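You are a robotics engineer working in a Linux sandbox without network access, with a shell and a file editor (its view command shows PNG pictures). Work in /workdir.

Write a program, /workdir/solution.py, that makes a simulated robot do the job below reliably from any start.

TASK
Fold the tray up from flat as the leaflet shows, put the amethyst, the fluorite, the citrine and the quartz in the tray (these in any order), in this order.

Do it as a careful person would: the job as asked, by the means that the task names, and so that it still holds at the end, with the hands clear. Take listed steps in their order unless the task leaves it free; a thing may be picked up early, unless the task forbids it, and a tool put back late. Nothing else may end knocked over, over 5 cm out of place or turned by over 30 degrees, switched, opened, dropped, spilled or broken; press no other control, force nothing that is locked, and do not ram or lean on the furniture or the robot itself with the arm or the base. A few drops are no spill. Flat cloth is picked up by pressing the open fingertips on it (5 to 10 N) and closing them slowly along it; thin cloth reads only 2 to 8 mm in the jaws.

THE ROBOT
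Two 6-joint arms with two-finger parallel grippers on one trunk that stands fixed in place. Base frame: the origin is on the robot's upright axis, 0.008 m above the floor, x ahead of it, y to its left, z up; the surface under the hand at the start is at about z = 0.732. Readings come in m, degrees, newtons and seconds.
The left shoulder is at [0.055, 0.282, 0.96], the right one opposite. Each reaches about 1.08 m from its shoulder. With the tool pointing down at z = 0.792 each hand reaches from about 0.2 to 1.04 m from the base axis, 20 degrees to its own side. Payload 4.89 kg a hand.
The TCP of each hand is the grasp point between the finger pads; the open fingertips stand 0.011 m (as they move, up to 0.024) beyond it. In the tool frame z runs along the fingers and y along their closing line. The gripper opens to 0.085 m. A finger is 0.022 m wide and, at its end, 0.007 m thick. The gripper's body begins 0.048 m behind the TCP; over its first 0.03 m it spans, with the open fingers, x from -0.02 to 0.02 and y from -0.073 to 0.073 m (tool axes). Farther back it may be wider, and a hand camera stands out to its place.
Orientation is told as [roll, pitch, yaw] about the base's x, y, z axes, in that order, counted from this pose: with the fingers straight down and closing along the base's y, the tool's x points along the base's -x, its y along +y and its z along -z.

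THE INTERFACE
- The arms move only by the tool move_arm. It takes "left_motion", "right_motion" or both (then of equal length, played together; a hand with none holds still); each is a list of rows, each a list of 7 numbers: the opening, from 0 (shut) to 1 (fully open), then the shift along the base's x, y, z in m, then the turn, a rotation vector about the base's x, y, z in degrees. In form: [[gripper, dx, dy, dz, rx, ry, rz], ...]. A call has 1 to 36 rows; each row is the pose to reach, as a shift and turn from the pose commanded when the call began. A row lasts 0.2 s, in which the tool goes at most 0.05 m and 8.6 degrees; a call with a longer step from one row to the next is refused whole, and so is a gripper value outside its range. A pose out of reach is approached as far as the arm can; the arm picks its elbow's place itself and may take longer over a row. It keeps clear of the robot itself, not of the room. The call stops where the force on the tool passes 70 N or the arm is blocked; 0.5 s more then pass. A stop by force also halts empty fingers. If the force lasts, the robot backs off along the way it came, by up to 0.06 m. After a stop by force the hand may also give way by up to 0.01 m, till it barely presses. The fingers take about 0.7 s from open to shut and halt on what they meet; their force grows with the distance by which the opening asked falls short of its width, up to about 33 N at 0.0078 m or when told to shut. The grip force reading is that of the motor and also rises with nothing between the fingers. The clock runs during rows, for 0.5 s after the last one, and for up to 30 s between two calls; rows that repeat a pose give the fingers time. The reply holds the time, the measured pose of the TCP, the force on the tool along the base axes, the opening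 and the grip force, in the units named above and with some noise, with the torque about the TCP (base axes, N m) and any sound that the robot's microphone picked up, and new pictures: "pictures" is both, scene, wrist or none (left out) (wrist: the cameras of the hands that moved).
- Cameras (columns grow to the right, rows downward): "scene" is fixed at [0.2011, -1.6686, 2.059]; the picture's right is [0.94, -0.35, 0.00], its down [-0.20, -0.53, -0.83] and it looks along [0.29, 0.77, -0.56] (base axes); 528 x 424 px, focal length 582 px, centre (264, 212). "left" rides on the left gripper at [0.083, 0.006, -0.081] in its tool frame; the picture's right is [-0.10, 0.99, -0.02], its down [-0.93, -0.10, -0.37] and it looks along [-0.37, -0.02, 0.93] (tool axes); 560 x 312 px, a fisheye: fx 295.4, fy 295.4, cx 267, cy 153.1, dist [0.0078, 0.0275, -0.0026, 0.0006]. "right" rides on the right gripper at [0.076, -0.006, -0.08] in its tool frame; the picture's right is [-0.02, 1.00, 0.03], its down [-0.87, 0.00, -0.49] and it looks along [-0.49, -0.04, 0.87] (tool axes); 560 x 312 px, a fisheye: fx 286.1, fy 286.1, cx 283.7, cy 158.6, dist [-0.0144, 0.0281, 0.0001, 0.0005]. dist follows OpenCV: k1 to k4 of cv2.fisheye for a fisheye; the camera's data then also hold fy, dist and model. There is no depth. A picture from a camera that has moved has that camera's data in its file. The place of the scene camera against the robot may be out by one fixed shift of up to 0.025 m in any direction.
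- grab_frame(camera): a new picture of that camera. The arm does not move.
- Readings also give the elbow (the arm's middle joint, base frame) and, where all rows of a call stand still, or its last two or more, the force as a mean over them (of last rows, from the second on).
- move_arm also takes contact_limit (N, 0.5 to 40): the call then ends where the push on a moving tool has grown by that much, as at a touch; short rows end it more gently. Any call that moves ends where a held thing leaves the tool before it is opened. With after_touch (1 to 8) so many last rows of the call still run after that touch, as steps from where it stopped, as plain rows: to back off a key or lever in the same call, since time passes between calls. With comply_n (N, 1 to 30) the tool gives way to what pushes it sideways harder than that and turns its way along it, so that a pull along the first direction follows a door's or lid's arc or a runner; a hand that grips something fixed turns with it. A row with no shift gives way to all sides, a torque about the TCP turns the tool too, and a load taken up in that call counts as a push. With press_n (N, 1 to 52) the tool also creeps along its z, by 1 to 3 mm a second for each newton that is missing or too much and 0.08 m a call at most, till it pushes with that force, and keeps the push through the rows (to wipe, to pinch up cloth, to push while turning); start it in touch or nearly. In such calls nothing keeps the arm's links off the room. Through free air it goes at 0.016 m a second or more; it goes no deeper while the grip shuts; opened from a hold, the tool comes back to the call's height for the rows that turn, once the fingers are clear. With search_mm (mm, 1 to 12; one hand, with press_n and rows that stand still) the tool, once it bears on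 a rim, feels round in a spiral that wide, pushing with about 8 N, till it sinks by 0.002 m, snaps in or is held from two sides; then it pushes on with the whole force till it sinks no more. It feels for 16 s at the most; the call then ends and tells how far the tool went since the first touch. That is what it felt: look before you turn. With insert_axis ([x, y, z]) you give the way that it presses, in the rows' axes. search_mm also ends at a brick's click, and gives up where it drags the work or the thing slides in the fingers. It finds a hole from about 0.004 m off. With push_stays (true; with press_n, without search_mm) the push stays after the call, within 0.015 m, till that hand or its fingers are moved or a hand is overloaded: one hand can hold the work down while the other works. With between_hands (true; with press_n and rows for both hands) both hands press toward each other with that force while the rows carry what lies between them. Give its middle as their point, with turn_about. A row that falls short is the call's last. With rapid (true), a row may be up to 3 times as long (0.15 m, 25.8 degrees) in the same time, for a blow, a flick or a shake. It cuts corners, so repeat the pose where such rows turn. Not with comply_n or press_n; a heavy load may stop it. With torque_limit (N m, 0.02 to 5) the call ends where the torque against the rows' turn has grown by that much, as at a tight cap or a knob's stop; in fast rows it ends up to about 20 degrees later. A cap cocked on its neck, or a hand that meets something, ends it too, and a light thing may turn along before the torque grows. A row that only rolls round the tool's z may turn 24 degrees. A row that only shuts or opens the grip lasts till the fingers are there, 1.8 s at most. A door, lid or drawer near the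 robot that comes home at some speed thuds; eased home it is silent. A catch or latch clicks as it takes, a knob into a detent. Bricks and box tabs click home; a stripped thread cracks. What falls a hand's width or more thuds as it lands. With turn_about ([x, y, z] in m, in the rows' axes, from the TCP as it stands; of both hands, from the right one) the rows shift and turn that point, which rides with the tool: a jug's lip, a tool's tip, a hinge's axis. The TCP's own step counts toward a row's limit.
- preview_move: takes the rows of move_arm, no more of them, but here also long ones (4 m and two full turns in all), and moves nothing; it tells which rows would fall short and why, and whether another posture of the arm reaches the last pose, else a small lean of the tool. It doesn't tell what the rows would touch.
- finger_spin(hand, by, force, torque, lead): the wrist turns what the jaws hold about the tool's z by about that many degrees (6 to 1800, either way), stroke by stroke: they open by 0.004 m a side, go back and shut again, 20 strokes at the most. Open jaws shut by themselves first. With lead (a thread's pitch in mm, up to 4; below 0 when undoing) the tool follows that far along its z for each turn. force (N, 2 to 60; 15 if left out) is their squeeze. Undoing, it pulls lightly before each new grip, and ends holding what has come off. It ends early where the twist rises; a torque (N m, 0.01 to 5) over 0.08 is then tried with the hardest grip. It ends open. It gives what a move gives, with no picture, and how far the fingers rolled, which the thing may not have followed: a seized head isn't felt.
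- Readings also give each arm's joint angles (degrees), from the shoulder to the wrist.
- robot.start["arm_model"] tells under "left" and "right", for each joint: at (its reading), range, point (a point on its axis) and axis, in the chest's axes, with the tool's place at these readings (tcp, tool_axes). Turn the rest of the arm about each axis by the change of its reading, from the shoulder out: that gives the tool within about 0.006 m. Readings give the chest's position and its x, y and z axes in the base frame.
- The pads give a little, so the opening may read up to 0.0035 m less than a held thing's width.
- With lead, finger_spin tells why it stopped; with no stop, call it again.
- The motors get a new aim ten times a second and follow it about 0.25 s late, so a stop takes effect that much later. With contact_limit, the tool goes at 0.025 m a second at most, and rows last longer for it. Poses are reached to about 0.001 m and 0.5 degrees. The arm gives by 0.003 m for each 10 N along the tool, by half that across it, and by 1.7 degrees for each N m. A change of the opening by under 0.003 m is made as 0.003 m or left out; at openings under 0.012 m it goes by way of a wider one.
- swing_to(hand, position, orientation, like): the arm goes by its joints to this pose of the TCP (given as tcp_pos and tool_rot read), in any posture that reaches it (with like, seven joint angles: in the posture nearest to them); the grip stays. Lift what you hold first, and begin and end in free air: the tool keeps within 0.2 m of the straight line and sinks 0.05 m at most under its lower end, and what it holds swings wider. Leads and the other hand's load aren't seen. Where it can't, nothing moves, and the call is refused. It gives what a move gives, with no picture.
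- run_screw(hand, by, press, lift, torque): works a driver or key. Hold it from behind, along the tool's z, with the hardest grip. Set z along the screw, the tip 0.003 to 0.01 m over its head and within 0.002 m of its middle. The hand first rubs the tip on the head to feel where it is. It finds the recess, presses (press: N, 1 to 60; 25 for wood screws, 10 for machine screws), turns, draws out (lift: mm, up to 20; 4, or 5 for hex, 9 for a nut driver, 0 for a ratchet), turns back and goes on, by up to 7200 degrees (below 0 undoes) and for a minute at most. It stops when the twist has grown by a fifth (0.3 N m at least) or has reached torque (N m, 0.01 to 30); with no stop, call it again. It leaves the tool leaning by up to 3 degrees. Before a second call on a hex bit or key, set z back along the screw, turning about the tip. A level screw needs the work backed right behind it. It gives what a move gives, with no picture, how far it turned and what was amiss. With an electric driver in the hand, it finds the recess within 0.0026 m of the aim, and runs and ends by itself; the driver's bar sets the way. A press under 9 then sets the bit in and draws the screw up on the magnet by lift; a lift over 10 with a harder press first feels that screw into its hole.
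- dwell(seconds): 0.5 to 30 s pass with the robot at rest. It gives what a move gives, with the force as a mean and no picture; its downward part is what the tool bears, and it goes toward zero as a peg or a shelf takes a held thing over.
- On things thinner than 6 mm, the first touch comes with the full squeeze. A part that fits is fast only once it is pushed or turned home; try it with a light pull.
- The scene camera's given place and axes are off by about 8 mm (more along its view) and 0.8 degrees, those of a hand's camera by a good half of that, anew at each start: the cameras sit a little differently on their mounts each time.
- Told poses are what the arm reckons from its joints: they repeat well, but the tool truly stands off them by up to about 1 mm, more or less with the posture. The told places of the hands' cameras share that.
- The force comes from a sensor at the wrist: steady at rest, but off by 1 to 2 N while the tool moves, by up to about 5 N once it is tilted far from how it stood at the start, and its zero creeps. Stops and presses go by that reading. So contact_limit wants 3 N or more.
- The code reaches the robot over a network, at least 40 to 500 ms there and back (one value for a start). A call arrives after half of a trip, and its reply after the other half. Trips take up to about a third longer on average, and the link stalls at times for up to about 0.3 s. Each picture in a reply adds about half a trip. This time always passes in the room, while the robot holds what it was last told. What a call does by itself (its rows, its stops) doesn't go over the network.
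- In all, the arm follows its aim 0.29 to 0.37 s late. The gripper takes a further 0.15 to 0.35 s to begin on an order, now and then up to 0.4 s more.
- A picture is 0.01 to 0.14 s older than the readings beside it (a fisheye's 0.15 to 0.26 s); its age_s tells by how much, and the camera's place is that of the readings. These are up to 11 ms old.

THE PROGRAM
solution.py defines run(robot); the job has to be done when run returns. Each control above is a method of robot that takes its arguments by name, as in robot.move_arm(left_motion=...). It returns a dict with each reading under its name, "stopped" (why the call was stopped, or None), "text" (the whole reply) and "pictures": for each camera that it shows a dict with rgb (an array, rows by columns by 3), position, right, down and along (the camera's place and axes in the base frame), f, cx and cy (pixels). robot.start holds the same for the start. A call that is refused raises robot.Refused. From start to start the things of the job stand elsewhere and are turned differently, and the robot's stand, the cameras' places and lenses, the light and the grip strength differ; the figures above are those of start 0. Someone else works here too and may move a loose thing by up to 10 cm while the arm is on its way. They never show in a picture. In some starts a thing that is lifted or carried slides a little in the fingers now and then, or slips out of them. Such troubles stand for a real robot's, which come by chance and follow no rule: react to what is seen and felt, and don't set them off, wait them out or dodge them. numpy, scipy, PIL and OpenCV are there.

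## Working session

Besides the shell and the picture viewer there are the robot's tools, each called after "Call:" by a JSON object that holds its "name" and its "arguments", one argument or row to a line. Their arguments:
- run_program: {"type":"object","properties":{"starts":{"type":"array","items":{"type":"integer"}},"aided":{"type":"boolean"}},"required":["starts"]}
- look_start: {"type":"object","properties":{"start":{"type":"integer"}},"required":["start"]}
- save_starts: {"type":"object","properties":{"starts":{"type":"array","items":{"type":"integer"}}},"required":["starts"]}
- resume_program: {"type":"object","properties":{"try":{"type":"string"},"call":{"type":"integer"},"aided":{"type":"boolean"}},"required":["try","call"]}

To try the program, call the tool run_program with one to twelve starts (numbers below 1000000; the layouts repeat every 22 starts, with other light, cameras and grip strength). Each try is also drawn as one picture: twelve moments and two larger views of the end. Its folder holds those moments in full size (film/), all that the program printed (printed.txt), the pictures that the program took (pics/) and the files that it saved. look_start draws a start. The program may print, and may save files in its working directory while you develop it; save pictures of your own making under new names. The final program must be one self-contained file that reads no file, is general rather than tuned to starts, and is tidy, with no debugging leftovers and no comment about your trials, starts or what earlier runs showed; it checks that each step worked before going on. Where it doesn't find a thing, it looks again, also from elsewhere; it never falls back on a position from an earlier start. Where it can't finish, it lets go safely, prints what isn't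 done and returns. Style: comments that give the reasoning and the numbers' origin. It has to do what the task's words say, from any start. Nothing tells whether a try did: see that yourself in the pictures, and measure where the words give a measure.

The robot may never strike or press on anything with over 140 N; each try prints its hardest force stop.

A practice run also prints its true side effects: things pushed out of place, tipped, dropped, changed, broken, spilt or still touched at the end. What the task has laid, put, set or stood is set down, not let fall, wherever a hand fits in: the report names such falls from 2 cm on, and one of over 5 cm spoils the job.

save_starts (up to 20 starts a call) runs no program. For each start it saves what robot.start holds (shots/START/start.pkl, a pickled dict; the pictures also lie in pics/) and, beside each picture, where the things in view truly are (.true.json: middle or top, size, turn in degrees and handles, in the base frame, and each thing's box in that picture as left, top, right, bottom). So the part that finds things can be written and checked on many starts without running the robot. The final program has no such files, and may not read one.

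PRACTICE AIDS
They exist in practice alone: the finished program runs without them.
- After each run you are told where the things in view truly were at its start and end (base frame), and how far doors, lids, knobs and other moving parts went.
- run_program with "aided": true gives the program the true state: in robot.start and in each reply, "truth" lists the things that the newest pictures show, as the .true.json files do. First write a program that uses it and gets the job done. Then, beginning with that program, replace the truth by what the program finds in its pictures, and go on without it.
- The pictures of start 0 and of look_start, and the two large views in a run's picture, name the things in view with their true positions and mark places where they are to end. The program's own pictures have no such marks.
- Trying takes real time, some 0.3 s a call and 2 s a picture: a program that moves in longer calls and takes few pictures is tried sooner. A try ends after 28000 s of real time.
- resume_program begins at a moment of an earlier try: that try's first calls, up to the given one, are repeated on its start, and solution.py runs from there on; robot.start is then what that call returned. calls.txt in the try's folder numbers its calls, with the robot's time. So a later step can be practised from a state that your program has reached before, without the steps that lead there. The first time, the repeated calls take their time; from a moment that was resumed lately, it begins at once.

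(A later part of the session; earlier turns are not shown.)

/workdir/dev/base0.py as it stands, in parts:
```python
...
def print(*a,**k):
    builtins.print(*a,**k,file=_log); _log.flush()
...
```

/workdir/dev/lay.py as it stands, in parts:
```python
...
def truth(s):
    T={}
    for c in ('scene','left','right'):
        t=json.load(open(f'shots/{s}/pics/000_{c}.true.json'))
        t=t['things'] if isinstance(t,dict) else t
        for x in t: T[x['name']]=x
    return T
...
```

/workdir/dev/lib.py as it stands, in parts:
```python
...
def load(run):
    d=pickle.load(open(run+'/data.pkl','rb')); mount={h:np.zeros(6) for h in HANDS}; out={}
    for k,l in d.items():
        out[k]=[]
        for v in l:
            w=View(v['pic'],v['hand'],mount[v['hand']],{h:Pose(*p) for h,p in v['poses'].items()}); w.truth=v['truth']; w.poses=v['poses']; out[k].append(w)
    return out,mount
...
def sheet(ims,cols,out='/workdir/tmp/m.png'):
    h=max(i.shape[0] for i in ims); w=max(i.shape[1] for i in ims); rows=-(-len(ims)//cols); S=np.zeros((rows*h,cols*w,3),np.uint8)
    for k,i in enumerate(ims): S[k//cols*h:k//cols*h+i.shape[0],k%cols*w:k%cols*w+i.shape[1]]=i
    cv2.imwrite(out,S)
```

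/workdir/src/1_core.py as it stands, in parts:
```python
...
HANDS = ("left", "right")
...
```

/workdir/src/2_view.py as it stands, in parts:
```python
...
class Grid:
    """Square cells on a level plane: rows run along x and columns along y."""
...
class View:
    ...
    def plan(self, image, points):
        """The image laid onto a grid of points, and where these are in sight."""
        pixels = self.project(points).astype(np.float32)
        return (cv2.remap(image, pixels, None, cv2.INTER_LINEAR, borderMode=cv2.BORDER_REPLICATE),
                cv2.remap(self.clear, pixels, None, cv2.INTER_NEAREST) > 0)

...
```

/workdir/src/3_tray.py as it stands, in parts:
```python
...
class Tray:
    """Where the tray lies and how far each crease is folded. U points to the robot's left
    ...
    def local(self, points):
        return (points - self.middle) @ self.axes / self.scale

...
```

```bash
cd /workdir && cat dev/e3.py dev/job3.py dev/collect1.py
```

```text
rad=np.radians
class Job:
    def __init__(s,robot):
        s.rig=Rig(robot); s.robot=robot; s.upd(); s.z={'left':0,'right':0}
    def upd(s):
        c,s.U,s.V=true_frame(s.rig); 
        if not hasattr(s,'c'): s.z0=c[2]-0.0018
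        c[2]=s.z0; s.c=c
    def P(s,u,v,z): return s.c+s.U*u+s.V*v+Z*z
    def Q(s,h): q=s.rig.tip(h)-s.c; return f" ({q@s.U*1e3:.0f},{q@s.V*1e3:.0f},{q[2]*1e3:.0f};{s.rig.last[h+'_grip_width']*1e3:.1f})"
    def lean(s,h,deg,vdeg=0):
        e=1 if h=='left' else -1
        return frame(-Z-s.U*e*np.tan(rad(deg))-s.V*np.tan(rad(vdeg)),s.V)
    def away(s,h):
        rig=s.rig; p,R,g=rig.cmd[h]
        rig.go(h,[(np.array([p[0],p[1],max(p[2],s.z0+0.11)]),R,g)],hold=2); rig.sync(h)
    def park(s,h):
        e=1 if h=='left' else -1
        s.away(h); s.rig.go(h,[at(s.P(e*0.2,0,0.14),s.lean(h,20))])
    def hold(s,h,u,v,N=35,lean=33):
        rig=s.rig; R=s.lean(h,lean); s.upd()
        rig.go(h,[at(s.P(u,v,0.09),R),at(s.P(u,v,0.009),R)],hold=1)
        rig.go(h,[rig.cmd[h]],hold=7,press_n=N,push_stays=True,insert_axis=[0,0,-1]); rig.rep('hold'+s.Q(h)); s.upd()
    def touch(s,h,tip,R,g,off):
        rig=s.rig
        rig.go(h,[at(tip+Z*0.09,R,g,off),at(tip+Z*0.008,R,g,off)],hold=2); rig.sync(h)
        rig.go(h,[at(tip-Z*0.01,R,g,off)],speed=0.01,contact_limit=3); rig.rep('touch'+s.Q(h))
        return rig.last['stopped']
    def edge_lift(s,h,D,r,N,stages):
        rig=s.rig
        rig.go(h,[rig.cmd[h]],hold=8,press_n=N,insert_axis=list(-D),push_stays=True); rig.rep('edge'+s.Q(h))
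        for t0,t1 in zip(stages,stages[1:]):
            p,R,g=rig.cmd[h]; a0=rad(t0)
            w=[(p+D*r*(np.cos(a)-np.cos(a0))+Z*r*(np.sin(a)-np.sin(a0)),R,g) for a in rad(np.linspace(t0,t1,5)[1:])]
            a=rad((t0+t1)/2)
            rig.go(h,w,press_n=N,insert_axis=list(-(D*np.cos(a)+Z*np.sin(a))),push_stays=True)
            rig.rep(f'arc{t1}'+s.Q(h))
        p,R,g=rig.cmd[h]
        rig.go(h,[(p+D*0.035+Z*0.005,R,g)],speed=0.08,hold=2); rig.sync(h); rig.rep('released'+s.Q(h)); s.upd()
    def long_wall(s,sg):
        rig=s.rig; h='right'
        s.hold('left',0.045,0,40)
        R=s.lean(h,0); off=np.array([-sg*0.0113,0,0])
        s.touch(h,s.P(0.01,sg*0.123,0),R,0,off)
        s.edge_lift(h,sg*s.V,0.048,20,[0,20,40,55])
        R=s.lean(h,15); u=-0.04
        w=[at(s.P(u,sg*0.125,0.03),R,0,off),at(s.P(u,sg*0.12,0.005),R,0,off)]
        rig.go(h,w)
        def pt(th):
            a=rad(th)
            if th<=90: return at(s.P(u,sg*(0.069+0.048*np.cos(a)+0.0014*np.sin(a)),np.interp(th,[25,60,90],[0.005,0.027,0.037])),R,0,off)
            return at(s.P(u,sg*(0.069+0.036*np.cos(a)+0.0014*np.sin(a)),0.0022+0.036*np.sin(a)-0.0014*np.cos(a)),R,0,off)
        for ths in (range(30,91,10),range(104,155,10)):
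            rig.go(h,[pt(t) for t in ths],speed=0.03); rig.rep(f'push{ths[-1]}'+s.Q(h))
        rig.dwell(20)
        rig.go(h,[pt(t) for t in range(130,50,-15)],hold=1); rig.rep('back'+s.Q(h))
        s.away(h)
    def ears(s,h):
        rig=s.rig; e=1 if h=='left' else -1
        R=s.lean(h,22)
        for sg in (1,-1):
            s.upd()
            def pt(th):
                a=rad(th); r=0.038; m=0.0014+0.006*abs(np.sin(a))+0.0113*abs(np.cos(a))
                return at(s.P(e*(0.1+r*np.cos(a)+m*np.sin(a)),sg*(0.069-r*np.sin(a)+m*np.cos(a)),0.013),R)
            p=at(s.P(e*0.13,sg*0.125,0.013),R)
            rig.go(h,[(p[0]+Z*0.07,R,0),p])
            for ths in (range(-10,51,10),range(60,111,10),range(120,171,10)):
                rig.go(h,[pt(t) for t in ths],speed=0.05); rig.rep(f'ear{ths[-1]}'+s.Q(h))
            rig.go(h,[pt(t) for t in range(155,60,-15)]); rig.rep('back'+s.Q(h))
            s.away(h)
    def front_wall(s):
        rig=s.rig; h='right'; off=np.array([-0.0113,0,0]); s.upd()
        def pt(th):
            a=rad(th)
            return at(s.P(0,(0.069+0.036*np.cos(a)+0.0014*np.sin(a)),0.0014+0.036*np.sin(a)-0.0014*np.cos(a)),s.lean(h,10,np.interp(th,[40,130],[60,25])),0,off)
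        p=pt(-25)
        rig.go(h,[(p[0]+s.V*0.04+Z*0.1,p[1],0),(p[0]+s.V*0.04,p[1],0)],hold=1); rig.sync(h)
        for ths in (range(-25,41,10),range(50,91,10),range(104,155,10)):
            rig.go(h,[pt(t) for t in ths],speed=0.04); rig.rep(f'push{ths[-1]}'+s.Q(h))
        rig.dwell(10)
        rig.go(h,[pt(t) for t in range(130,50,-15)],hold=1); rig.rep('back'+s.Q(h))
        s.away(h)
    def flap(s,h):
        rig=s.rig; e=1 if h=='left' else -1; s.upd()
        R=rot(Z,-e*20)@s.lean(h,0,62); off=np.array([-0.0113,0,0])
        def pt(th,v=0.055):
            a=rad(th); r=0.08; m=0.007
            return at(s.P(e*(0.103+r*np.cos(a)+m*np.sin(a)),v,r*np.sin(a)-m*np.cos(a)),R,0,off)
        p=pt(-6,0.09)
        rig.go(h,[(p[0]+Z*0.1,R,0),p],hold=1); rig.sync(h)
        for ths in (range(-6,35,10),range(44,85,10)):
            rig.go(h,[pt(t) for t in ths],speed=0.07); rig.rep(f'flap{ths[-1]}'+s.Q(h))
        rig.go(h,[pt(t) for t in (70,55,40,30)]+[pt(30,0.1)],speed=0.1); rig.rep('back')
        s.away(h)
    def nudge(s,h):
        rig=s.rig; e=1 if h=='left' else -1; s.upd(); R=s.lean(h,22)
        for sg in (-1,1):
            f=lambda v,z:at(s.P(e*0.07,sg*(v+0.0113),z),R)
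            rig.go(h,[f(0.095,0.08),f(0.095,0.035),f(0.08,0.035)]); rig.go(h,[f(0.067,0.035)],speed=0.03); rig.rep('nudge'+s.Q(h))
            rig.go(h,[f(0.085,0.035),f(0.095,0.08)],speed=0.05); rig.rep('back')
    def roll(s,h):
        rig=s.rig; e=1 if h=='left' else -1; s.upd()
        def pose(u,z,lam,w): return at(s.P(e*u,0,z),s.lean(h,lam),w/0.085,np.array([0,-e*(w/2+0.002),-0.002]))
        d=0.033
        def pt(al,ps,m=0.004):
            a=rad(ps); t=rad(min(90,(ps+al-90)/2)); al=rad(al)
            return (0.103+0.048*np.cos(al)-0.0066*np.sin(t)-d*np.sin(a)+m*np.cos(a), 0.0014+0.048*np.sin(al)+0.0066*np.cos(t)+d*np.cos(a)+m*np.sin(a))
        def step(tag,w,**kw): rig.go(h,w,**kw); rig.rep(tag+s.Q(h))
        rig.go(h,[pose(0.23,0.1,45,0),pose(0.21,0.025,45,0)],hold=2); rig.sync(h)
        step('up',[pose(*pt(a,a-90+5,0.006),np.interp(a,[20,90],[45,35]),0) for a in range(20,91,10)],speed=0.06)
        for ps in ([15,25,35,45],[55,65],[75]):
            step(f'over{ps[-1]}',[pose(*pt(91,p),np.interp(p,[0,75],[35,17]),0) for p in ps],speed=0.03)
        rig.dwell(10)
        step('ease',[pose(*pt(84,73),17,0)],speed=0.02)
        u,z=pt(84,73); lam=17
        step('open',[pose(u,z,lam,w) for w in np.linspace(0,0.05,13)[1:]],hold=2)
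        rig.snap(h)
        def over(ps,al=89):
            u,z=pt(al,ps); lam=np.interp(ps,[75,90,110,150],[17,22,22,0])
            w=(0.105+np.interp(ps,[75,100,120],[0.012,0.005,0.001])-u+0.002*np.sin(rad(lam)))/np.cos(rad(lam))-0.002
            return pose(u,z,lam,w)
        for ps in ([82,90],[100,110],[120,130],[140,150],[160],[170],[180]):
            step(f'over{ps[-1]}',[over(t,np.interp(t,[75,110],[84,89])) for t in ps],speed=0.02,hold=1)
            if ps[-1] in (110,150,180): rig.snap(h)
        p,R,g=rig.cmd[h]
        step('pinch',[(p,R,0)],hold=3)
        step('open',[(p,R,0.35)],hold=3)
        s.away(h); rig.rep('away')
    def look(s):
        [s.rig.snap(c) for c in ('left','right','scene')]; s.rig.rep('LOOK')
def run(robot):
    j=Job(robot); rig=j.rig
    RL=frame(-Z,j.V)
    rig.go('left',[at(j.P(0,0,0.1),RL,1),at(j.P(0,0,0.008),RL,1)],hold=2)
    rig.go('left',[rig.cmd['left']],hold=6,press_n=12,push_stays=True)
    p=rig.cmd['left'][0].copy(); p[:2]=[0.632,0.03]
    rig.go('left',[(p,R0,1)],speed=0.04,press_n=12); rig.rep('drag')
    j.away('left')
    j.long_wall(-1); j.front_wall(); j.look()
    j.ears('right'); j.look()
    j.flap('right')
    j.park('left'); j.hold('right',-0.01,0,25,20)
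    j.ears('left'); j.nudge('left'); j.flap('left'); j.look()
    j.roll('left'); j.look()
    j.park('left'); j.park('right'); j.hold('left',0.01,0,25,20)
    j.roll('right'); j.park('left'); j.look()
rad=np.radians
class Job:
    def __init__(s,robot):
        s.rig=Rig(robot); s.robot=robot; s.upd(); s.z={'left':0,'right':0}
    def upd(s):
        c,s.U,s.V=true_frame(s.rig); 
        if not hasattr(s,'c'): s.z0=c[2]-0.0018
        c[2]=s.z0; s.c=c
    def P(s,u,v,z): return s.c+s.U*u+s.V*v+Z*z
    def Q(s,h): q=s.rig.tip(h)-s.c; return f" ({q@s.U*1e3:.0f},{q@s.V*1e3:.0f},{q[2]*1e3:.0f};{s.rig.last[h+'_grip_width']*1e3:.1f})"
    def lean(s,h,deg,vdeg=0):
        e=1 if h=='left' else -1
        return frame(-Z-s.U*e*np.tan(rad(deg))-s.V*np.tan(rad(vdeg)),s.V)
    def away(s,h):
        rig=s.rig; p,R,g=rig.cmd[h]
        rig.go(h,[(np.array([p[0],p[1],max(p[2],s.z0+0.11)]),R,g)],hold=2); rig.sync(h)
    def park(s,h):
        e=1 if h=='left' else -1
        s.away(h); s.rig.go(h,[at(s.P(e*0.2,0,0.14),s.lean(h,20))])
    def hold(s,h,u,v,N=35,lean=33):
        rig=s.rig; R=s.lean(h,lean); s.upd()
        rig.go(h,[at(s.P(u,v,0.09),R),at(s.P(u,v,0.009),R)],hold=1)
        rig.go(h,[rig.cmd[h]],hold=7,press_n=N,push_stays=True,insert_axis=[0,0,-1]); rig.rep('hold'+s.Q(h)); s.upd()
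    def touch(s,h,tip,R,g,off):
        rig=s.rig
        rig.go(h,[at(tip+Z*0.09,R,g,off),at(tip+Z*0.008,R,g,off)],hold=2); rig.sync(h)
        rig.go(h,[at(tip-Z*0.01,R,g,off)],speed=0.01,contact_limit=3); rig.rep('touch'+s.Q(h))
        return rig.last['stopped']
    def edge_lift(s,h,D,r,N,stages):
        rig=s.rig
        rig.go(h,[rig.cmd[h]],hold=8,press_n=N,insert_axis=list(-D),push_stays=True); rig.rep('edge'+s.Q(h))
        for t0,t1 in zip(stages,stages[1:]):
            p,R,g=rig.cmd[h]; a0=rad(t0)
            w=[(p+D*r*(np.cos(a)-np.cos(a0))+Z*r*(np.sin(a)-np.sin(a0)),R,g) for a in rad(np.linspace(t0,t1,5)[1:])]
            a=rad((t0+t1)/2)
            rig.go(h,w,press_n=N,insert_axis=list(-(D*np.cos(a)+Z*np.sin(a))),push_stays=True)
            rig.rep(f'arc{t1}'+s.Q(h))
        p,R,g=rig.cmd[h]
        rig.go(h,[(p+D*0.035+Z*0.005,R,g)],speed=0.08,hold=2); rig.sync(h); rig.rep('released'+s.Q(h)); s.upd()
    def long_wall(s,sg):
        rig=s.rig; h='right'
        s.hold('left',0.045,0,40)
        R=s.lean(h,0); off=np.array([-sg*0.0113,0,0])
        s.touch(h,s.P(0.01,sg*0.123,0),R,0,off)
        s.edge_lift(h,sg*s.V,0.048,20,[0,20,40,55])
        R=s.lean(h,15); u=-0.04
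        w=[at(s.P(u,sg*0.125,0.03),R,0,off),at(s.P(u,sg*0.12,0.005),R,0,off)]
        rig.go(h,w)
        def pt(th):
            a=rad(th)
            if th<=90: return at(s.P(u,sg*(0.069+0.048*np.cos(a)+0.0014*np.sin(a)),np.interp(th,[25,60,90],[0.005,0.027,0.037])),R,0,off)
            return at(s.P(u,sg*(0.069+0.036*np.cos(a)+0.0014*np.sin(a)),0.0022+0.036*np.sin(a)-0.0014*np.cos(a)),R,0,off)
        for ths in (range(30,91,10),range(104,155,10)):
            rig.go(h,[pt(t) for t in ths],speed=0.03); rig.rep(f'push{ths[-1]}'+s.Q(h))
        rig.dwell(20)
        rig.go(h,[pt(t) for t in range(130,50,-15)],hold=1); rig.rep('back'+s.Q(h))
        s.away(h)
    def ears(s,h):
        rig=s.rig; e=1 if h=='left' else -1
        R=s.lean(h,22)
        for sg in (1,-1):
            s.upd()
            def pt(th):
                a=rad(th); r=0.038; m=0.0014+0.006*abs(np.sin(a))+0.0113*abs(np.cos(a))
                return at(s.P(e*(0.1+r*np.cos(a)+m*np.sin(a)),sg*(0.069-r*np.sin(a)+m*np.cos(a)),0.013),R)
            p=at(s.P(e*0.13,sg*0.125,0.013),R)
            rig.go(h,[(p[0]+Z*0.07,R,0),p])
            for ths in (range(-10,51,10),range(60,111,10),range(120,171,10)):
                rig.go(h,[pt(t) for t in ths],speed=0.05); rig.rep(f'ear{ths[-1]}'+s.Q(h))
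            rig.go(h,[pt(t) for t in range(155,60,-15)]); rig.rep('back'+s.Q(h))
            s.away(h)
    def front_wall(s):
        rig=s.rig; h='right'; off=np.array([-0.0113,0,0]); s.upd()
        def pt(th):
            a=rad(th)
            return at(s.P(0,(0.069+0.036*np.cos(a)+0.0014*np.sin(a)),0.0014+0.036*np.sin(a)-0.0014*np.cos(a)),s.lean(h,10,np.interp(th,[40,130],[60,25])),0,off)
        p=pt(-25)
        rig.go(h,[(p[0]+s.V*0.04+Z*0.1,p[1],0),(p[0]+s.V*0.04,p[1],0)],hold=1); rig.sync(h)
        for ths in (range(-25,41,10),range(50,91,10),range(104,155,10)):
            rig.go(h,[pt(t) for t in ths],speed=0.04); rig.rep(f'push{ths[-1]}'+s.Q(h))
        rig.dwell(10)
        rig.go(h,[pt(t) for t in range(130,50,-15)],hold=1); rig.rep('back'+s.Q(h))
        s.away(h)
    def flap(s,h):
        rig=s.rig; e=1 if h=='left' else -1; s.upd()
        R=rot(Z,-e*20)@s.lean(h,0,62); off=np.array([-0.0113,0,0])
        def pt(th,v=0.055):
            a=rad(th); r=0.08; m=0.007
            return at(s.P(e*(0.103+r*np.cos(a)+m*np.sin(a)),v,r*np.sin(a)-m*np.cos(a)),R,0,off)
        p=pt(-6,0.09)
        rig.go(h,[(p[0]+Z*0.1,R,0),p],hold=1); rig.sync(h)
        for ths in (range(-6,35,10),range(44,85,10)):
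            rig.go(h,[pt(t) for t in ths],speed=0.07); rig.rep(f'flap{ths[-1]}'+s.Q(h))
        rig.go(h,[pt(t) for t in (70,55,40,30)]+[pt(30,0.1)],speed=0.1); rig.rep('back')
        s.away(h)
    def nudge(s,h):
        rig=s.rig; e=1 if h=='left' else -1; s.upd(); R=s.lean(h,22)
        for sg in (-1,1):
            f=lambda v,z:at(s.P(e*0.07,sg*(v+0.0113),z),R)
            rig.go(h,[f(0.095,0.08),f(0.095,0.035),f(0.08,0.035)]); rig.go(h,[f(0.067,0.035)],speed=0.03); rig.rep('nudge'+s.Q(h))
            rig.go(h,[f(0.085,0.035),f(0.095,0.08)],speed=0.05); rig.rep('back')
    def roll(s,h):
        rig=s.rig; e=1 if h=='left' else -1; s.upd()
        def pose(u,z,lam,w): return at(s.P(e*u,0,z),s.lean(h,lam),w/0.085,np.array([0,-e*(w/2+0.002),-0.002]))
        d=0.033
        def pt(al,ps,m=0.004):
            a=rad(ps); t=rad(min(90,(ps+al-90)/2)); al=rad(al)
            return (0.103+0.048*np.cos(al)-0.0066*np.sin(t)-d*np.sin(a)+m*np.cos(a), 0.0014+0.048*np.sin(al)+0.0066*np.cos(t)+d*np.cos(a)+m*np.sin(a))
        def step(tag,w,**kw): rig.go(h,w,**kw); rig.rep(tag+s.Q(h))
        rig.go(h,[pose(0.23,0.1,45,0),pose(0.21,0.025,45,0)],hold=2); rig.sync(h)
        step('up',[pose(*pt(a,a-90+5,0.006),np.interp(a,[20,90],[45,35]),0) for a in range(20,91,10)],speed=0.06)
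        for ps in ([15,25,35,45],[55,65],[75]):
            step(f'over{ps[-1]}',[pose(*pt(91,p),np.interp(p,[0,75],[35,17]),0) for p in ps],speed=0.03)
        rig.dwell(10)
        step('ease',[pose(*pt(84,73),17,0)],speed=0.02)
        u,z=pt(84,73); lam=17
        step('open',[pose(u,z,lam,w) for w in np.linspace(0,0.05,13)[1:]],hold=2)
        rig.snap(h)
        def over(ps,al=89):
            u,z=pt(al,ps); lam=np.interp(ps,[75,90,110,150],[17,22,22,0])
            w=(0.105+np.interp(ps,[75,100,120],[0.012,0.005,0.001])-u+0.002*np.sin(rad(lam)))/np.cos(rad(lam))-0.002
            return pose(u,z,lam,w)
        for ps in ([82,90],[100,110],[120,130],[140,150],[160],[170],[180]):
            step(f'over{ps[-1]}',[over(t,np.interp(t,[75,110],[84,89])) for t in ps],speed=0.02,hold=1)
            if ps[-1] in (110,150,180): rig.snap(h)
        p,R,g=rig.cmd[h]
        step('pinch',[(p,R,0)],hold=3)
        step('open',[(p,R,0.35)],hold=3)
        s.away(h); rig.rep('away')
    def look(s):
        [s.rig.snap(c) for c in ('left','right','scene')]; s.rig.rep('LOOK')
import pickle
def View(pic,hand,mount,poses): return dict(pic=pic,hand=hand,poses={h:tuple(p) for h,p in poses.items()})
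def run(robot):
    rig=Rig(robot); T={}; out={}; L=[robot.start]; gf=robot.grab_frame
    class W:
        def __getattr__(s,k): return getattr(robot,k)
        def grab_frame(s,**k): L[0]=gf(**k); return L[0]
    rig.robot=W()
    def note():
        t=L[0].get('truth') or []
        if isinstance(t,dict): t=t.get('things',t)
        for x in t: T[x['name']]=x
    def look(tag,h):
        v=rig.look(h); note(); v['truth']=dict(T); out.setdefault(tag,[]).append(v)
    note()
    rig.travel({h:[Pose(np.r_[rig.aim[h].p[:2],1.10],TOOL_DOWN,0)] for h in HANDS})
    for x,y,t in ((0.62,0.2,0),(0.76,0.45,0),(0.79,0.17,0)):
        rig.travel({h:[Pose(np.array([x,SIDE[h]*y,1.10]),turn(Y,t)@TOOL_DOWN,0)] for h in HANDS})
        for h in HANDS: look('survey',h)
    rest=lambda h:Pose(np.array([0.6,SIDE[h]*0.45,1.08]),TOOL_DOWN,0)
    rig.travel({h:[rest(h)] for h in HANDS})
    for h in HANDS:
        for yaw in (-40,40):
            c=np.array(T['tray']['centre']); R=turn(Z,yaw)@TOOL_DOWN
            rig.travel({h:[within_reach(h,tip_at(c+Z*0.22+R[:,0]*0.05,R))]}); look('calib',h)
        for n in (('amethyst','fluorite') if h=='left' else ('citrine','quartz')):
            m=np.array(T[n]['centre']); m[2]=c[2]
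            d=m-[0.06,SIDE[h]*0.42,m[2]]; r=np.linalg.norm(d)
            for t in range(0,45,3):
                R=turn(np.cross(d,Z),t)@TOOL_DOWN
                if spare_reach(h,tip_at(m+Z*0.06,R,0.05))>0.015: break
            up=within_reach(h,tip_at(m-R[:,2]*0.11+Z*0.12,R,0.075))
            rig.travel({h:[up,within_reach(h,tip_at(m-R[:,2]*0.11-R[:,0]*0.02,R,0.075))]}); look(n,h)
            rig.travel({h:[up]})
        rig.travel({h:[rest(h)]})
    pickle.dump(out,open('data.pkl','wb'))
```

```bash
cd /workdir && cat dev/base0.py dev/e4.py dev/t2.py dev/lay.py && ls runs
```

```text
import numpy as np, cv2, json, pickle
from scipy.spatial.transform import Rotation as Rot
R0=np.diag([-1.,1,-1]); Z=np.array([0,0,1.])
def unit(v): v=np.asarray(v,float); return v/np.linalg.norm(v)
def rot(axis,deg): return Rot.from_rotvec(unit(axis)*np.radians(deg)).as_matrix()
def tip_len(g): return 0.011+np.sqrt(0.0575**2-(g*0.0425-0.0055)**2)-0.044
def frame(z,x):
    z=unit(z); x=unit(np.asarray(x,float)-z*np.dot(x,z)); return np.column_stack([x,np.cross(z,x),z])
class Rig:
    def __init__(s,robot):
        s.n=-1; s.robot=robot; s.last=robot.start; s.cmd={}; s.T={}
        s.note(robot.start)
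        for h in ('left','right'):
            s.cmd[h]=s.meas(h)+(min(1,s.last[h+'_grip_width']/0.085),)
            if s.cmd[h][2]<0.02: s.cmd[h]=s.cmd[h][:2]+(0,)
    def note(s,r):
        t=r.get('truth'); s.n+=1
        if t:
            if isinstance(t,dict): t=t.get('things',t)
            s.fresh=set()
            for x in t: s.T[x['name']]=x; s.fresh.add(x['name'])
    def meas(s,h):
        return np.array(s.last[h+'_tcp_pos']),Rot.from_euler('xyz',s.last[h+'_tool_rot'],degrees=True).as_matrix()@R0
    def sync(s,h): s.cmd[h]=s.meas(h)+(s.cmd[h][2],)
    def force(s,h): return np.array(s.last[h+'_contact_force'])
    def tip(s,h):
        p,R=s.meas(h); return p+R[:,2]*tip_len(s.cmd[h][2])
    def path(s,h,wps,speed):
        out=[]; p0,Ra,g0=s.cmd[h]
        for p,R,g in wps:
            rv=Rot.from_matrix(R@Ra.T).as_rotvec()
            n=max(1,int(np.ceil(np.linalg.norm(p-p0)/(min(speed*0.2,0.048))-1e-6)),int(np.ceil(np.degrees(np.linalg.norm(rv))/8.0)))
            for k in range(1,n+1):
                t=k/n; out.append((p0+(p-p0)*t,Rot.from_rotvec(rv*t).as_matrix()@Ra,g0+(g-g0)*t))
            p0,Ra,g0=p,R,g
        return out
    def move(s,speed=0.2,hold=0,left=None,right=None,**kw):
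        P={h:s.path(h,w,speed) for h,w in (('left',left),('right',right)) if w}
        n=max(len(p) for p in P.values())+hold
        for p in P.values(): p+= [p[-1]]*(n-len(p))
        for i in range(0,n,36):
            args={}
            for h,p in P.items():
                p0,Ra,_=s.cmd[h]
                args[h+'_motion']=[[float(np.clip(g,0,1))]+list(map(float,q-p0))+list(map(float,Rot.from_matrix(R@Ra.T).as_rotvec(degrees=True))) for q,R,g in p[i:i+36]]
            r=s.robot.move_arm(**args,**kw); s.last=r; s.note(r)
            for h,p in P.items(): s.cmd[h]=p[i:i+36][-1]
            extra=[l for l in r['text'].split('\n') if not l.startswith(('left_','right_','chest','clock')) and 'joints allow' not in l and 'changed by as much' not in l]
            if extra: print('   >>',extra)
            if r['stopped'] and 'contact_limit' not in kw and 'held thing' not in r['stopped']:
                s.rep('STOP'); s.snap('scene'); s.snap('left'); s.snap('right'); raise RuntimeError(r['stopped'])
            if r['stopped'] or 'press_n' in kw:
                for h in P: s.sync(h)
                if r['stopped']: break
        return r
    def go(s,h,wps,**kw): return s.move(**{h:wps},**kw)
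    def dwell(s,t):
        s.last=s.robot.dwell(seconds=t); s.note(s.last)
    def snap(s,c='scene'):
        r=s.robot.grab_frame(camera=c); s.note(r); return r['pictures'][c]
    def rep(s,tag=''):
        ab=lambda n:''.join(w[0] for w in n.split()[1:])
        if not hasattr(s,'old'): s.old={}
        now={ab(n):round(t['now']) for n,t in sorted(s.T.items()) if 'now' in t and n in s.fresh}
        t=s.T['tray']; now['tray']=(round(t['centre'][0]*1000),round(t['centre'][1]*1000),round(t['yaw']),t['tilt'])
        ch={k:v for k,v in now.items() if (v!=s.old.get(k) if k=='tray' else abs(v-s.old.get(k,0))>1) or tag.startswith('LOOK')}
        s.old.update(ch)
        f=lambda h:','.join(f'{x:.0f}' for x in s.force(h))
        print(f"{tag} #{s.n} L{f('left')} R{f('right')} | "+' '.join(f'{k}={v}' for k,v in ch.items()))
def at(tip,R,g=0,off=(0,0,0)):
    return (np.asarray(tip,float)-R@(np.array([0,0,tip_len(g)])+off),R,g)
def true_frame(rig):
    t=rig.T['tray']; c=np.array(t['centre']); 
    a=np.radians(t['yaw']); U=np.array([np.cos(a),np.sin(a),0])
    if 'tray left inner wall' in rig.fresh and 'tray right inner wall' in rig.fresh:
        d=np.array(rig.T['tray left inner wall']['pivot'])-rig.T['tray right inner wall']['pivot']; d[2]=0; U=unit(d)
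    if U[1]<0: U=-U
    return c,U,np.cross(Z,U)
import builtins
_log=open('log.txt','w')
def print(*a,**k):
    builtins.print(*a,**k,file=_log); _log.flush()
np.set_printoptions(suppress=True,precision=4)
def run(robot):
    s=Job(robot); rig=s.rig; h='left'; e=1
    def step(tag,w,**kw): rig.go(h,w,**kw); rig.rep(tag+s.Q(h)+f" grip {rig.last[h+'_grip_force']}")
    rig.rep('LOOK'+s.Q(h)); print(robot.start['text']); print([k for k in robot.start])
    R=s.lean(h,0)
    step('above',[at(s.P(0.0995,0,0.08),R,0),at(s.P(0.0995,0,0.057),R,0)],hold=3)
    for N in (5,10,20,30,45):
        step(f'press{N}',[rig.cmd[h]],hold=7,press_n=N,push_stays=True)
    print(rig.last['text'])
    s.away(h); rig.rep('away'); s.park('right')
    rig.go(h,[at(s.P(0.0,0,0.06),s.lean(h,-25),1)],hold=2)
    s.look()
from lib import *
for run in sorted(glob.glob('/workdir/runs/02[2-4]_*')):
    d,mount=load(run); T=d['calib'][-1].truth['tray']; tray=Tray(0.74)
    search_tray(tray,d['survey'],Grid((0.85,0),(0.45,0.8),0.005),range(0,180,3))
    q0=fit_tray(tray,d['survey'],(0.015,0.01),height=True); e0=(tray.middle+Z*CARD/2-T['centre'])*1e3
    V=d['survey']+d['calib']; tray.middle[2]=T['centre'][2]-CARD/2
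    q=fit_tray(tray,V,(0.015,0.006,0.003),mounts=list(mount.values()))
    print(run[-3:],e0.round(1),f'{np.nanmin(q0):.2f} | {np.nanmin(q):.2f}',((tray.middle-T['centre'])[:2]*1e3).round(1),f"{wrap(tray.yaw-T['yaw'],180):.1f} {tray.scale:.4f}",*[(m*1e3).round(0) for m in mount.values()])
    pickle.dump((tray.middle,tray.yaw,tray.scale,mount),open(run+'/cal.pkl','wb'))
import json,glob,os,sys,pickle
def truth(s):
    T={}
    for c in ('scene','left','right'):
        t=json.load(open(f'shots/{s}/pics/000_{c}.true.json'))
        t=t['things'] if isinstance(t,dict) else t
        for x in t: T[x['name']]=x
    return T
if __name__=='__main__':
  S=sorted((int(os.path.basename(d)) for d in glob.glob('shots/*')),key=lambda s:(s%22,s))
  for s in S:
    T=truth(s); t=T['tray']
    f=lambda x:f"{x['centre'][0]*100:.0f},{x['centre'][1]*100:.0f}"
    o=[f"{n[:9]}({f(x)} h{x['size'][2]*100:.0f} w{max(x['size'][:2])*100:.0f})" for n,x in T.items() if not n.startswith('tray') and n not in('amethyst','fluorite','citrine','quartz') and 'centre' in x]
    print(s,f(t),t['yaw'],t['size'][:2],'|',' '.join(f(T[n]) if n in T else '?' for n in('amethyst','fluorite','citrine','quartz')),'|',' '.join(o))
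002_start1
004_start0
005_start4
006_start4
007_start4
008_start4
009_start4
010_start3
011_start3
012_start3
013_start3
014_start3
015_start3
016_start3
017_start3
020_start110
020_start111
020_start112
020_start113
020_start114
020_start115
020_start116
020_start117
020_start118
020_start119
020_start120
021_start118
022_start118
023_start110
023_start111
023_start112
023_start113
023_start114
023_start115
023_start116
023_start117
023_start119
023_start120
023_start121
024_start122
024_start123
024_start124
024_start125
024_start126
024_start127
024_start128
024_start129
024_start130
024_start131
```

```bash
cd /workdir && python3 dev/lay.py 2>&1 | cut -c1-400 | head -70
```

```text
0 84,4 -106.0 [0.206, 0.138] | 100,38 70,19 82,-31 72,-27 | 
110 84,4 -106.0 [0.206, 0.138] | 100,38 70,19 82,-31 72,-27 | mounted f(92,-51 h15 w10)
132 84,4 -106.0 [0.206, 0.138] | 100,38 70,19 82,-31 72,-27 | 
1 77,25 138.0 [0.206, 0.138] | 74,57 96,45 73,-3 83,-1 | plaster t(67,73 h10 w8)
111 77,25 138.0 [0.206, 0.138] | 74,57 96,45 73,-3 83,-1 | plaster t(67,73 h10 w8)
133 77,25 138.0 [0.206, 0.138] | 74,57 96,45 73,-3 83,-1 | plaster t(67,73 h10 w8)
2 85,-6 109.0 [0.206, 0.138] | 92,29 98,8 74,-29 73,-40 | specimen (82,-55 h14 w7)
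112 85,-6 109.0 [0.206, 0.138] | 92,29 98,8 74,-29 73,-40 | specimen (82,-55 h14 w7)
134 85,-6 109.0 [0.206, 0.138] | 92,29 98,8 74,-29 73,-40 | specimen (82,-55 h14 w7)
3 78,8 -96.0 [0.206, 0.138] | 77,43 87,35 86,-19 70,-35 | mounted f(77,64 h15 w10)
113 78,8 -96.0 [0.206, 0.138] | 77,43 87,35 86,-19 70,-35 | 
135 78,8 -96.0 [0.206, 0.138] | 77,43 87,35 86,-19 70,-35 | 
4 79,-9 81.0 [0.206, 0.138] | 101,22 83,25 71,-41 98,-12 | 
114 79,-9 81.0 [0.206, 0.138] | 101,22 83,25 71,-41 98,-12 | 
136 79,-9 81.0 [0.206, 0.138] | 101,22 83,25 71,-41 98,-12 | 
5 79,10 72.0 [0.206, 0.138] | 72,37 100,42 77,-19 72,-32 | book(91,63 h21 w15) mounted j(95,-43 h21 w16)
115 79,10 72.0 [0.206, 0.138] | 72,37 100,42 77,-19 72,-32 | mounted j(95,-43 h21 w16)
137 79,10 72.0 [0.206, 0.138] | 72,37 100,42 77,-19 72,-32 | mounted j(95,-43 h21 w16)
6 79,8 -60.0 [0.206, 0.138] | 94,32 68,39 82,-27 66,-12 | specimen (64,-39 h14 w7)
116 79,8 -60.0 [0.206, 0.138] | 94,32 68,39 82,-27 66,-12 | specimen (64,-39 h14 w7)
138 79,8 -60.0 [0.206, 0.138] | 94,32 68,39 82,-27 66,-12 | specimen (64,-39 h14 w7)
7 75,4 -129.0 [0.206, 0.138] | 91,24 90,33 82,-34 68,-20 | mounted f(76,-48 h15 w10)
117 75,4 -129.0 [0.206, 0.138] | 91,24 90,33 82,-34 68,-20 | 
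139 75,4 -129.0 [0.206, 0.138] | 91,24 90,33 82,-34 68,-20 | mounted f(76,-48 h15 w10)
8 82,18 -131.0 [0.206, 0.138] | 77,46 105,43 88,-22 94,-10 | 
118 82,18 -131.0 [0.206, 0.138] | 77,46 105,43 88,-22 94,-10 | 
9 78,-8 -52.0 [0.206, 0.138] | 81,36 83,23 98,-43 96,-33 | 
119 78,-8 -52.0 [0.206, 0.138] | 81,36 83,23 98,-43 96,-33 | 
10 84,10 -124.0 [0.206, 0.138] | 78,31 89,43 78,-39 94,-16 | 
120 84,10 -124.0 [0.206, 0.138] | 78,31 89,43 78,-39 94,-16 | 
11 88,-22 -82.0 [0.206, 0.138] | 76,37 71,25 65,-32 79,-46 | 
121 88,-22 -82.0 [0.206, 0.138] | 76,37 71,25 65,-32 79,-46 | 
12 79,-11 43.0 [0.206, 0.138] | 81,16 74,30 64,-33 75,-33 | mounted f(73,48 h15 w10)
100 79,-11 43.0 [0.206, 0.138] | 81,16 74,29 64,-33 75,-33 | mounted f(73,48 h15 w10)
122 79,-11 43.0 [0.206, 0.138] | 81,16 74,29 64,-33 75,-33 | 
13 70,-9 179.0 [0.206, 0.138] | 67,14 69,31 70,-35 95,-41 | 
101 70,-9 179.0 [0.206, 0.138] | 67,14 69,31 70,-35 95,-41 | 
123 70,-9 179.0 [0.206, 0.138] | 67,14 69,31 70,-35 95,-41 | 
14 75,-6 33.0 [0.206, 0.138] | 80,24 72,16 82,-32 72,-34 | 
102 75,-6 33.0 [0.206, 0.138] | 80,24 72,16 82,-32 72,-34 | 
124 75,-6 33.0 [0.206, 0.138] | 80,24 72,16 82,-32 72,-34 | specimen (103,-38 h14 w7)
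15 68,-7 -106.0 [0.206, 0.138] | 83,24 78,35 78,-32 100,-30 | 
103 68,-7 -106.0 [0.206, 0.138] | 83,24 78,35 78,-32 100,-30 | 
125 68,-7 -106.0 [0.206, 0.138] | 83,24 78,35 78,-32 100,-30 | 
16 76,-2 -137.0 [0.206, 0.138] | 84,39 95,32 72,-28 87,-35 | 
104 76,-2 -137.0 [0.206, 0.138] | 84,39 95,32 72,-28 87,-35 | 
126 76,-2 -137.0 [0.206, 0.138] | 84,39 95,32 72,-28 87,-35 | 
17 82,-24 -73.0 [0.206, 0.138] | 89,30 84,14 60,-39 74,-53 | 
105 82,-24 -73.0 [0.206, 0.138] | 89,30 84,14 60,-39 74,-53 | 
127 82,-24 -73.0 [0.206, 0.138] | 89,30 84,14 60,-39 74,-53 | 
18 85,2 62.0 [0.206, 0.138] | 83,33 88,25 77,-38 90,-27 | hide past(87,-52 h10 w8)
106 85,2 62.0 [0.206, 0.138] | 83,33 88,25 77,-38 90,-27 | hide past(87,-52 h10 w8)
128 85,2 62.0 [0.206, 0.138] | 83,33 88,25 77,-38 90,-27 | hide past(87,-52 h10 w8)
19 87,4 -99.0 [0.206, 0.138] | 84,31 71,21 78,-27 88,-38 | 
107 87,4 -99.0 [0.206, 0.138] | 84,31 71,21 78,-27 88,-38 | 
129 87,4 -99.0 [0.206, 0.138] | 84,31 71,21 77,-27 88,-38 | 
20 72,-4 -112.0 [0.206, 0.138] | 86,22 65,19 92,-25 93,-10 | bark perc(93,-47 h22 w10)
108 72,-4 -112.0 [0.206, 0.138] | 86,22 65,19 92,-25 93,-10 | 
130 72,-4 -112.0 [0.206, 0.138] | 86,22 65,19 92,-25 93,-10 | 
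21 84,1 73.0 [0.206, 0.138] | 74,38 90,38 67,-13 90,-42 | 
109 84,1 73.0 [0.206, 0.138] | 74,38 90,38 67,-13 90,-42 | 
131 84,1 73.0 [0.206, 0.138] | 74,38 90,38 67,-13 90,-42 | 
```

```bash
cd /workdir/dev && cat > t3.py <<'E'
from lib import *
run=glob.glob(f'/workdir/runs/02[2-4]_start{sys.argv[1]}')[0]
d,mount=load(run)
ims=[np.asarray(v.picture['rgb'])[...,::-1] for v in d['survey']]+[np.asarray(d[n][0].picture['rgb'])[...,::-1] for n in ('amethyst','fluorite','citrine','quartz')]+[np.asarray(v.picture['rgb'])[...,::-1] for v in d['calib'][:2]]
sheet(ims,3)
print(d['survey'][0].truth.keys()); print(d['quartz'][0].truth['quartz'],d['quartz'][0].truth['tray'])
E
python3 t3.py 116
```

```text
dict_keys(['tray', 'amethyst', 'tray inside', 'fluorite', 'citrine', 'quartz', 'tray left inner wall', 'tray left wall top', 'tray left outer wall', 'tray left front ear', 'tray left back ear', 'specimen jar', 'tray front wall', 'tray right front ear', 'tray back wall', 'tray right outer wall'])
{'name': 'quartz', 'centre': [0.665, -0.124, 0.767], 'size': [0.053, 0.045, 0.041], 'yaw': -89.0, 'tilt': 0, 'foot_top_z': [0.747, 0.788]} {'name': 'tray', 'centre': [0.789, 0.076, 0.748], 'size': [0.206, 0.138, 0.003], 'yaw': -60.0, 'tilt': 0, 'foot_top_z': [0.747, 0.75]}
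```

View /workdir/tmp/m.png

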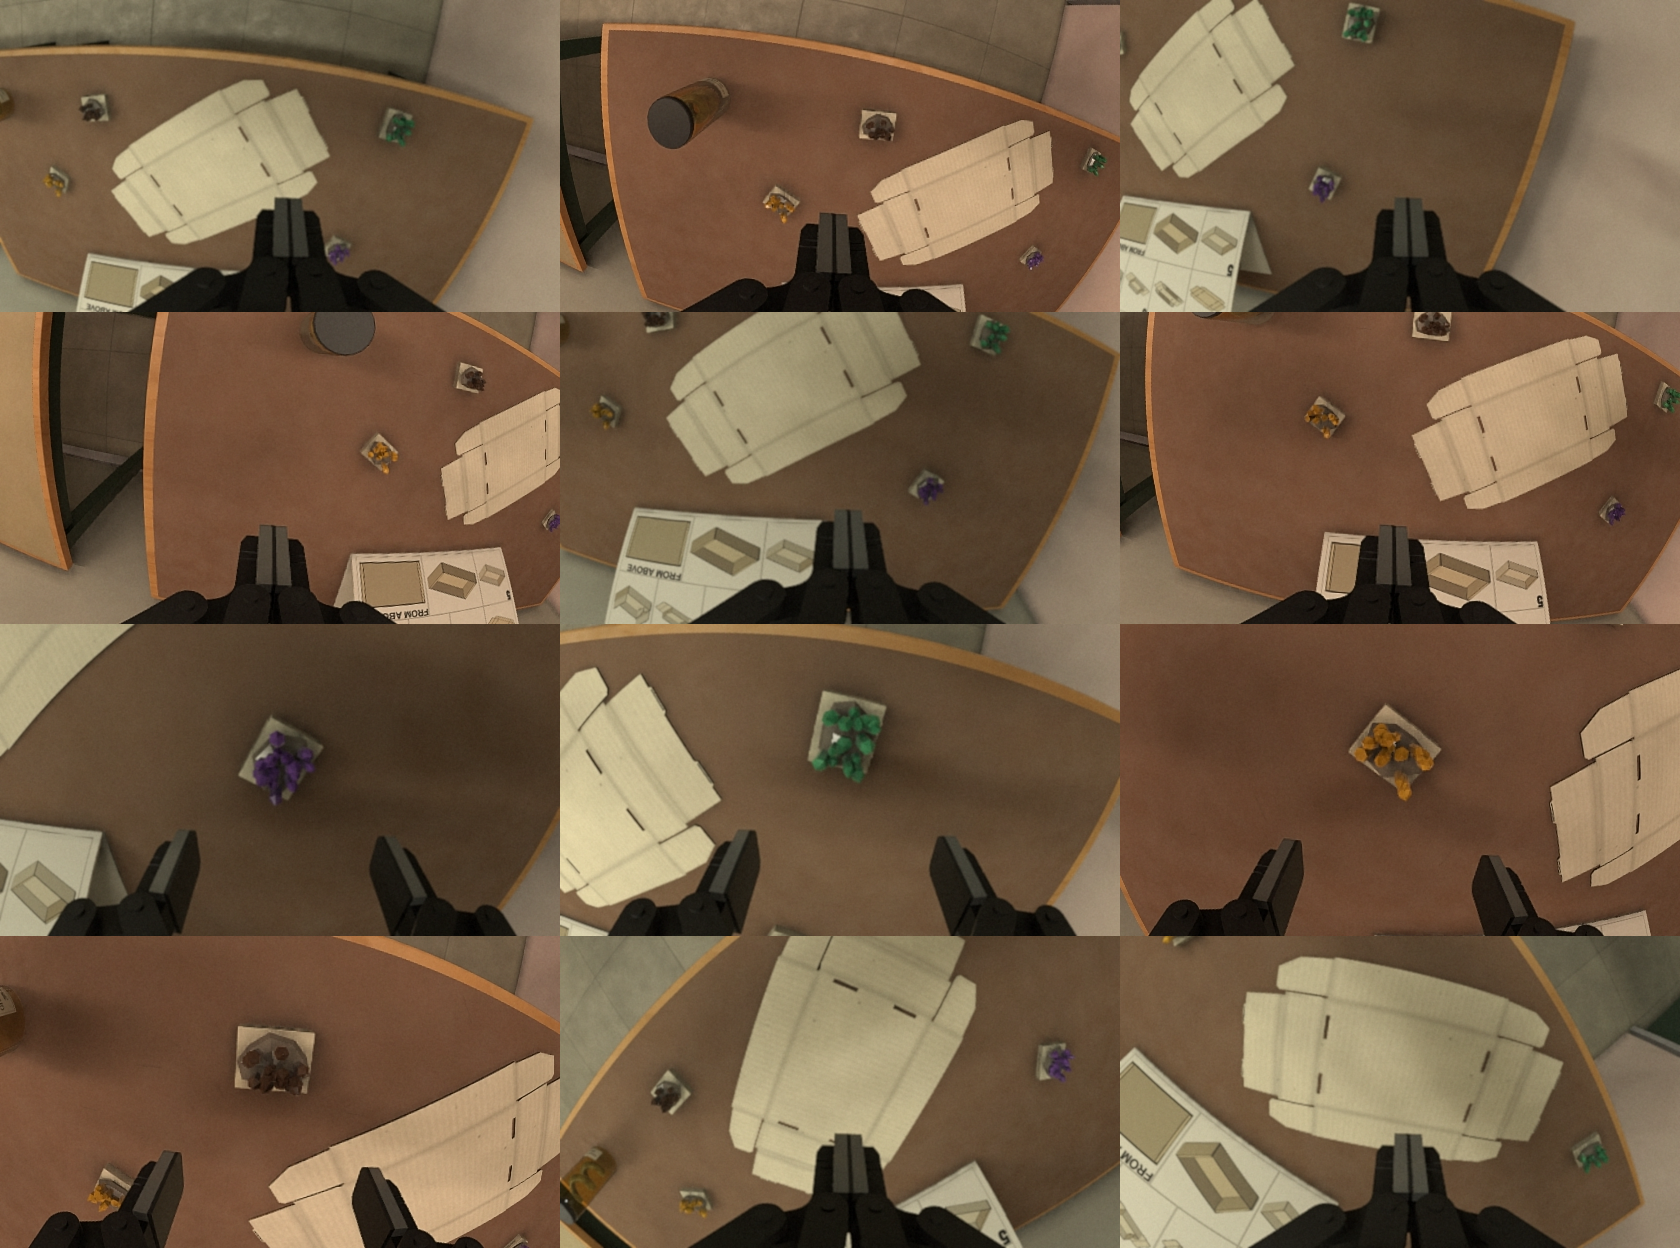

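```bash
cd /workdir/dev && cat >> lib.py <<'E'
RUNS=sorted(glob.glob('/workdir/runs/02[2-4]_*'),key=lambda r:int(r[-3:]))
def loadc(run):
    d,mount=load(run); m,yaw,scale,mo=pickle.load(open(run+'/cal.pkl','rb'))
    for h in HANDS: mount[h][:]=mo[h]
    tray=Tray(m[2]); tray.middle=m; tray.yaw=yaw; tray.scale=scale
    return d,tray
E
cat > t4.py <<'E'
from lib import *
ims=[]
for run in RUNS:
    d,tray=loadc(run); g=Grid((0.85,0),(0.45,0.9),0.004)
    S=np.zeros((*g.shape,3)); W=np.zeros(g.shape)
    for v in d['survey']:
        im,ok=v.plan(v.rgb,g.at(tray.middle[2])); l=np.abs(tray.local(g.at(tray.middle[2]))); card=ok&(l[...,0]<.15)&(l[...,1]<.1)
        if card.sum()<50: print(run,'no card'); continue
        ref=np.median(im[card],0); w=ok/np.linalg.norm(g.at(tray.middle[2])-v.eye,axis=2)**6
        S+=im/ref*220*w[...,None]; W+=w
    im=np.clip(S/np.maximum(W,1e-9)[...,None],0,255).astype(np.uint8)[::-1,::-1,::-1].copy(); cv2.putText(im,run[-3:],(5,20),0,.7,(0,255,255),2); ims.append(im)
sheet(ims,4)
E
python3 t4.py
```

```text
(no output)
```

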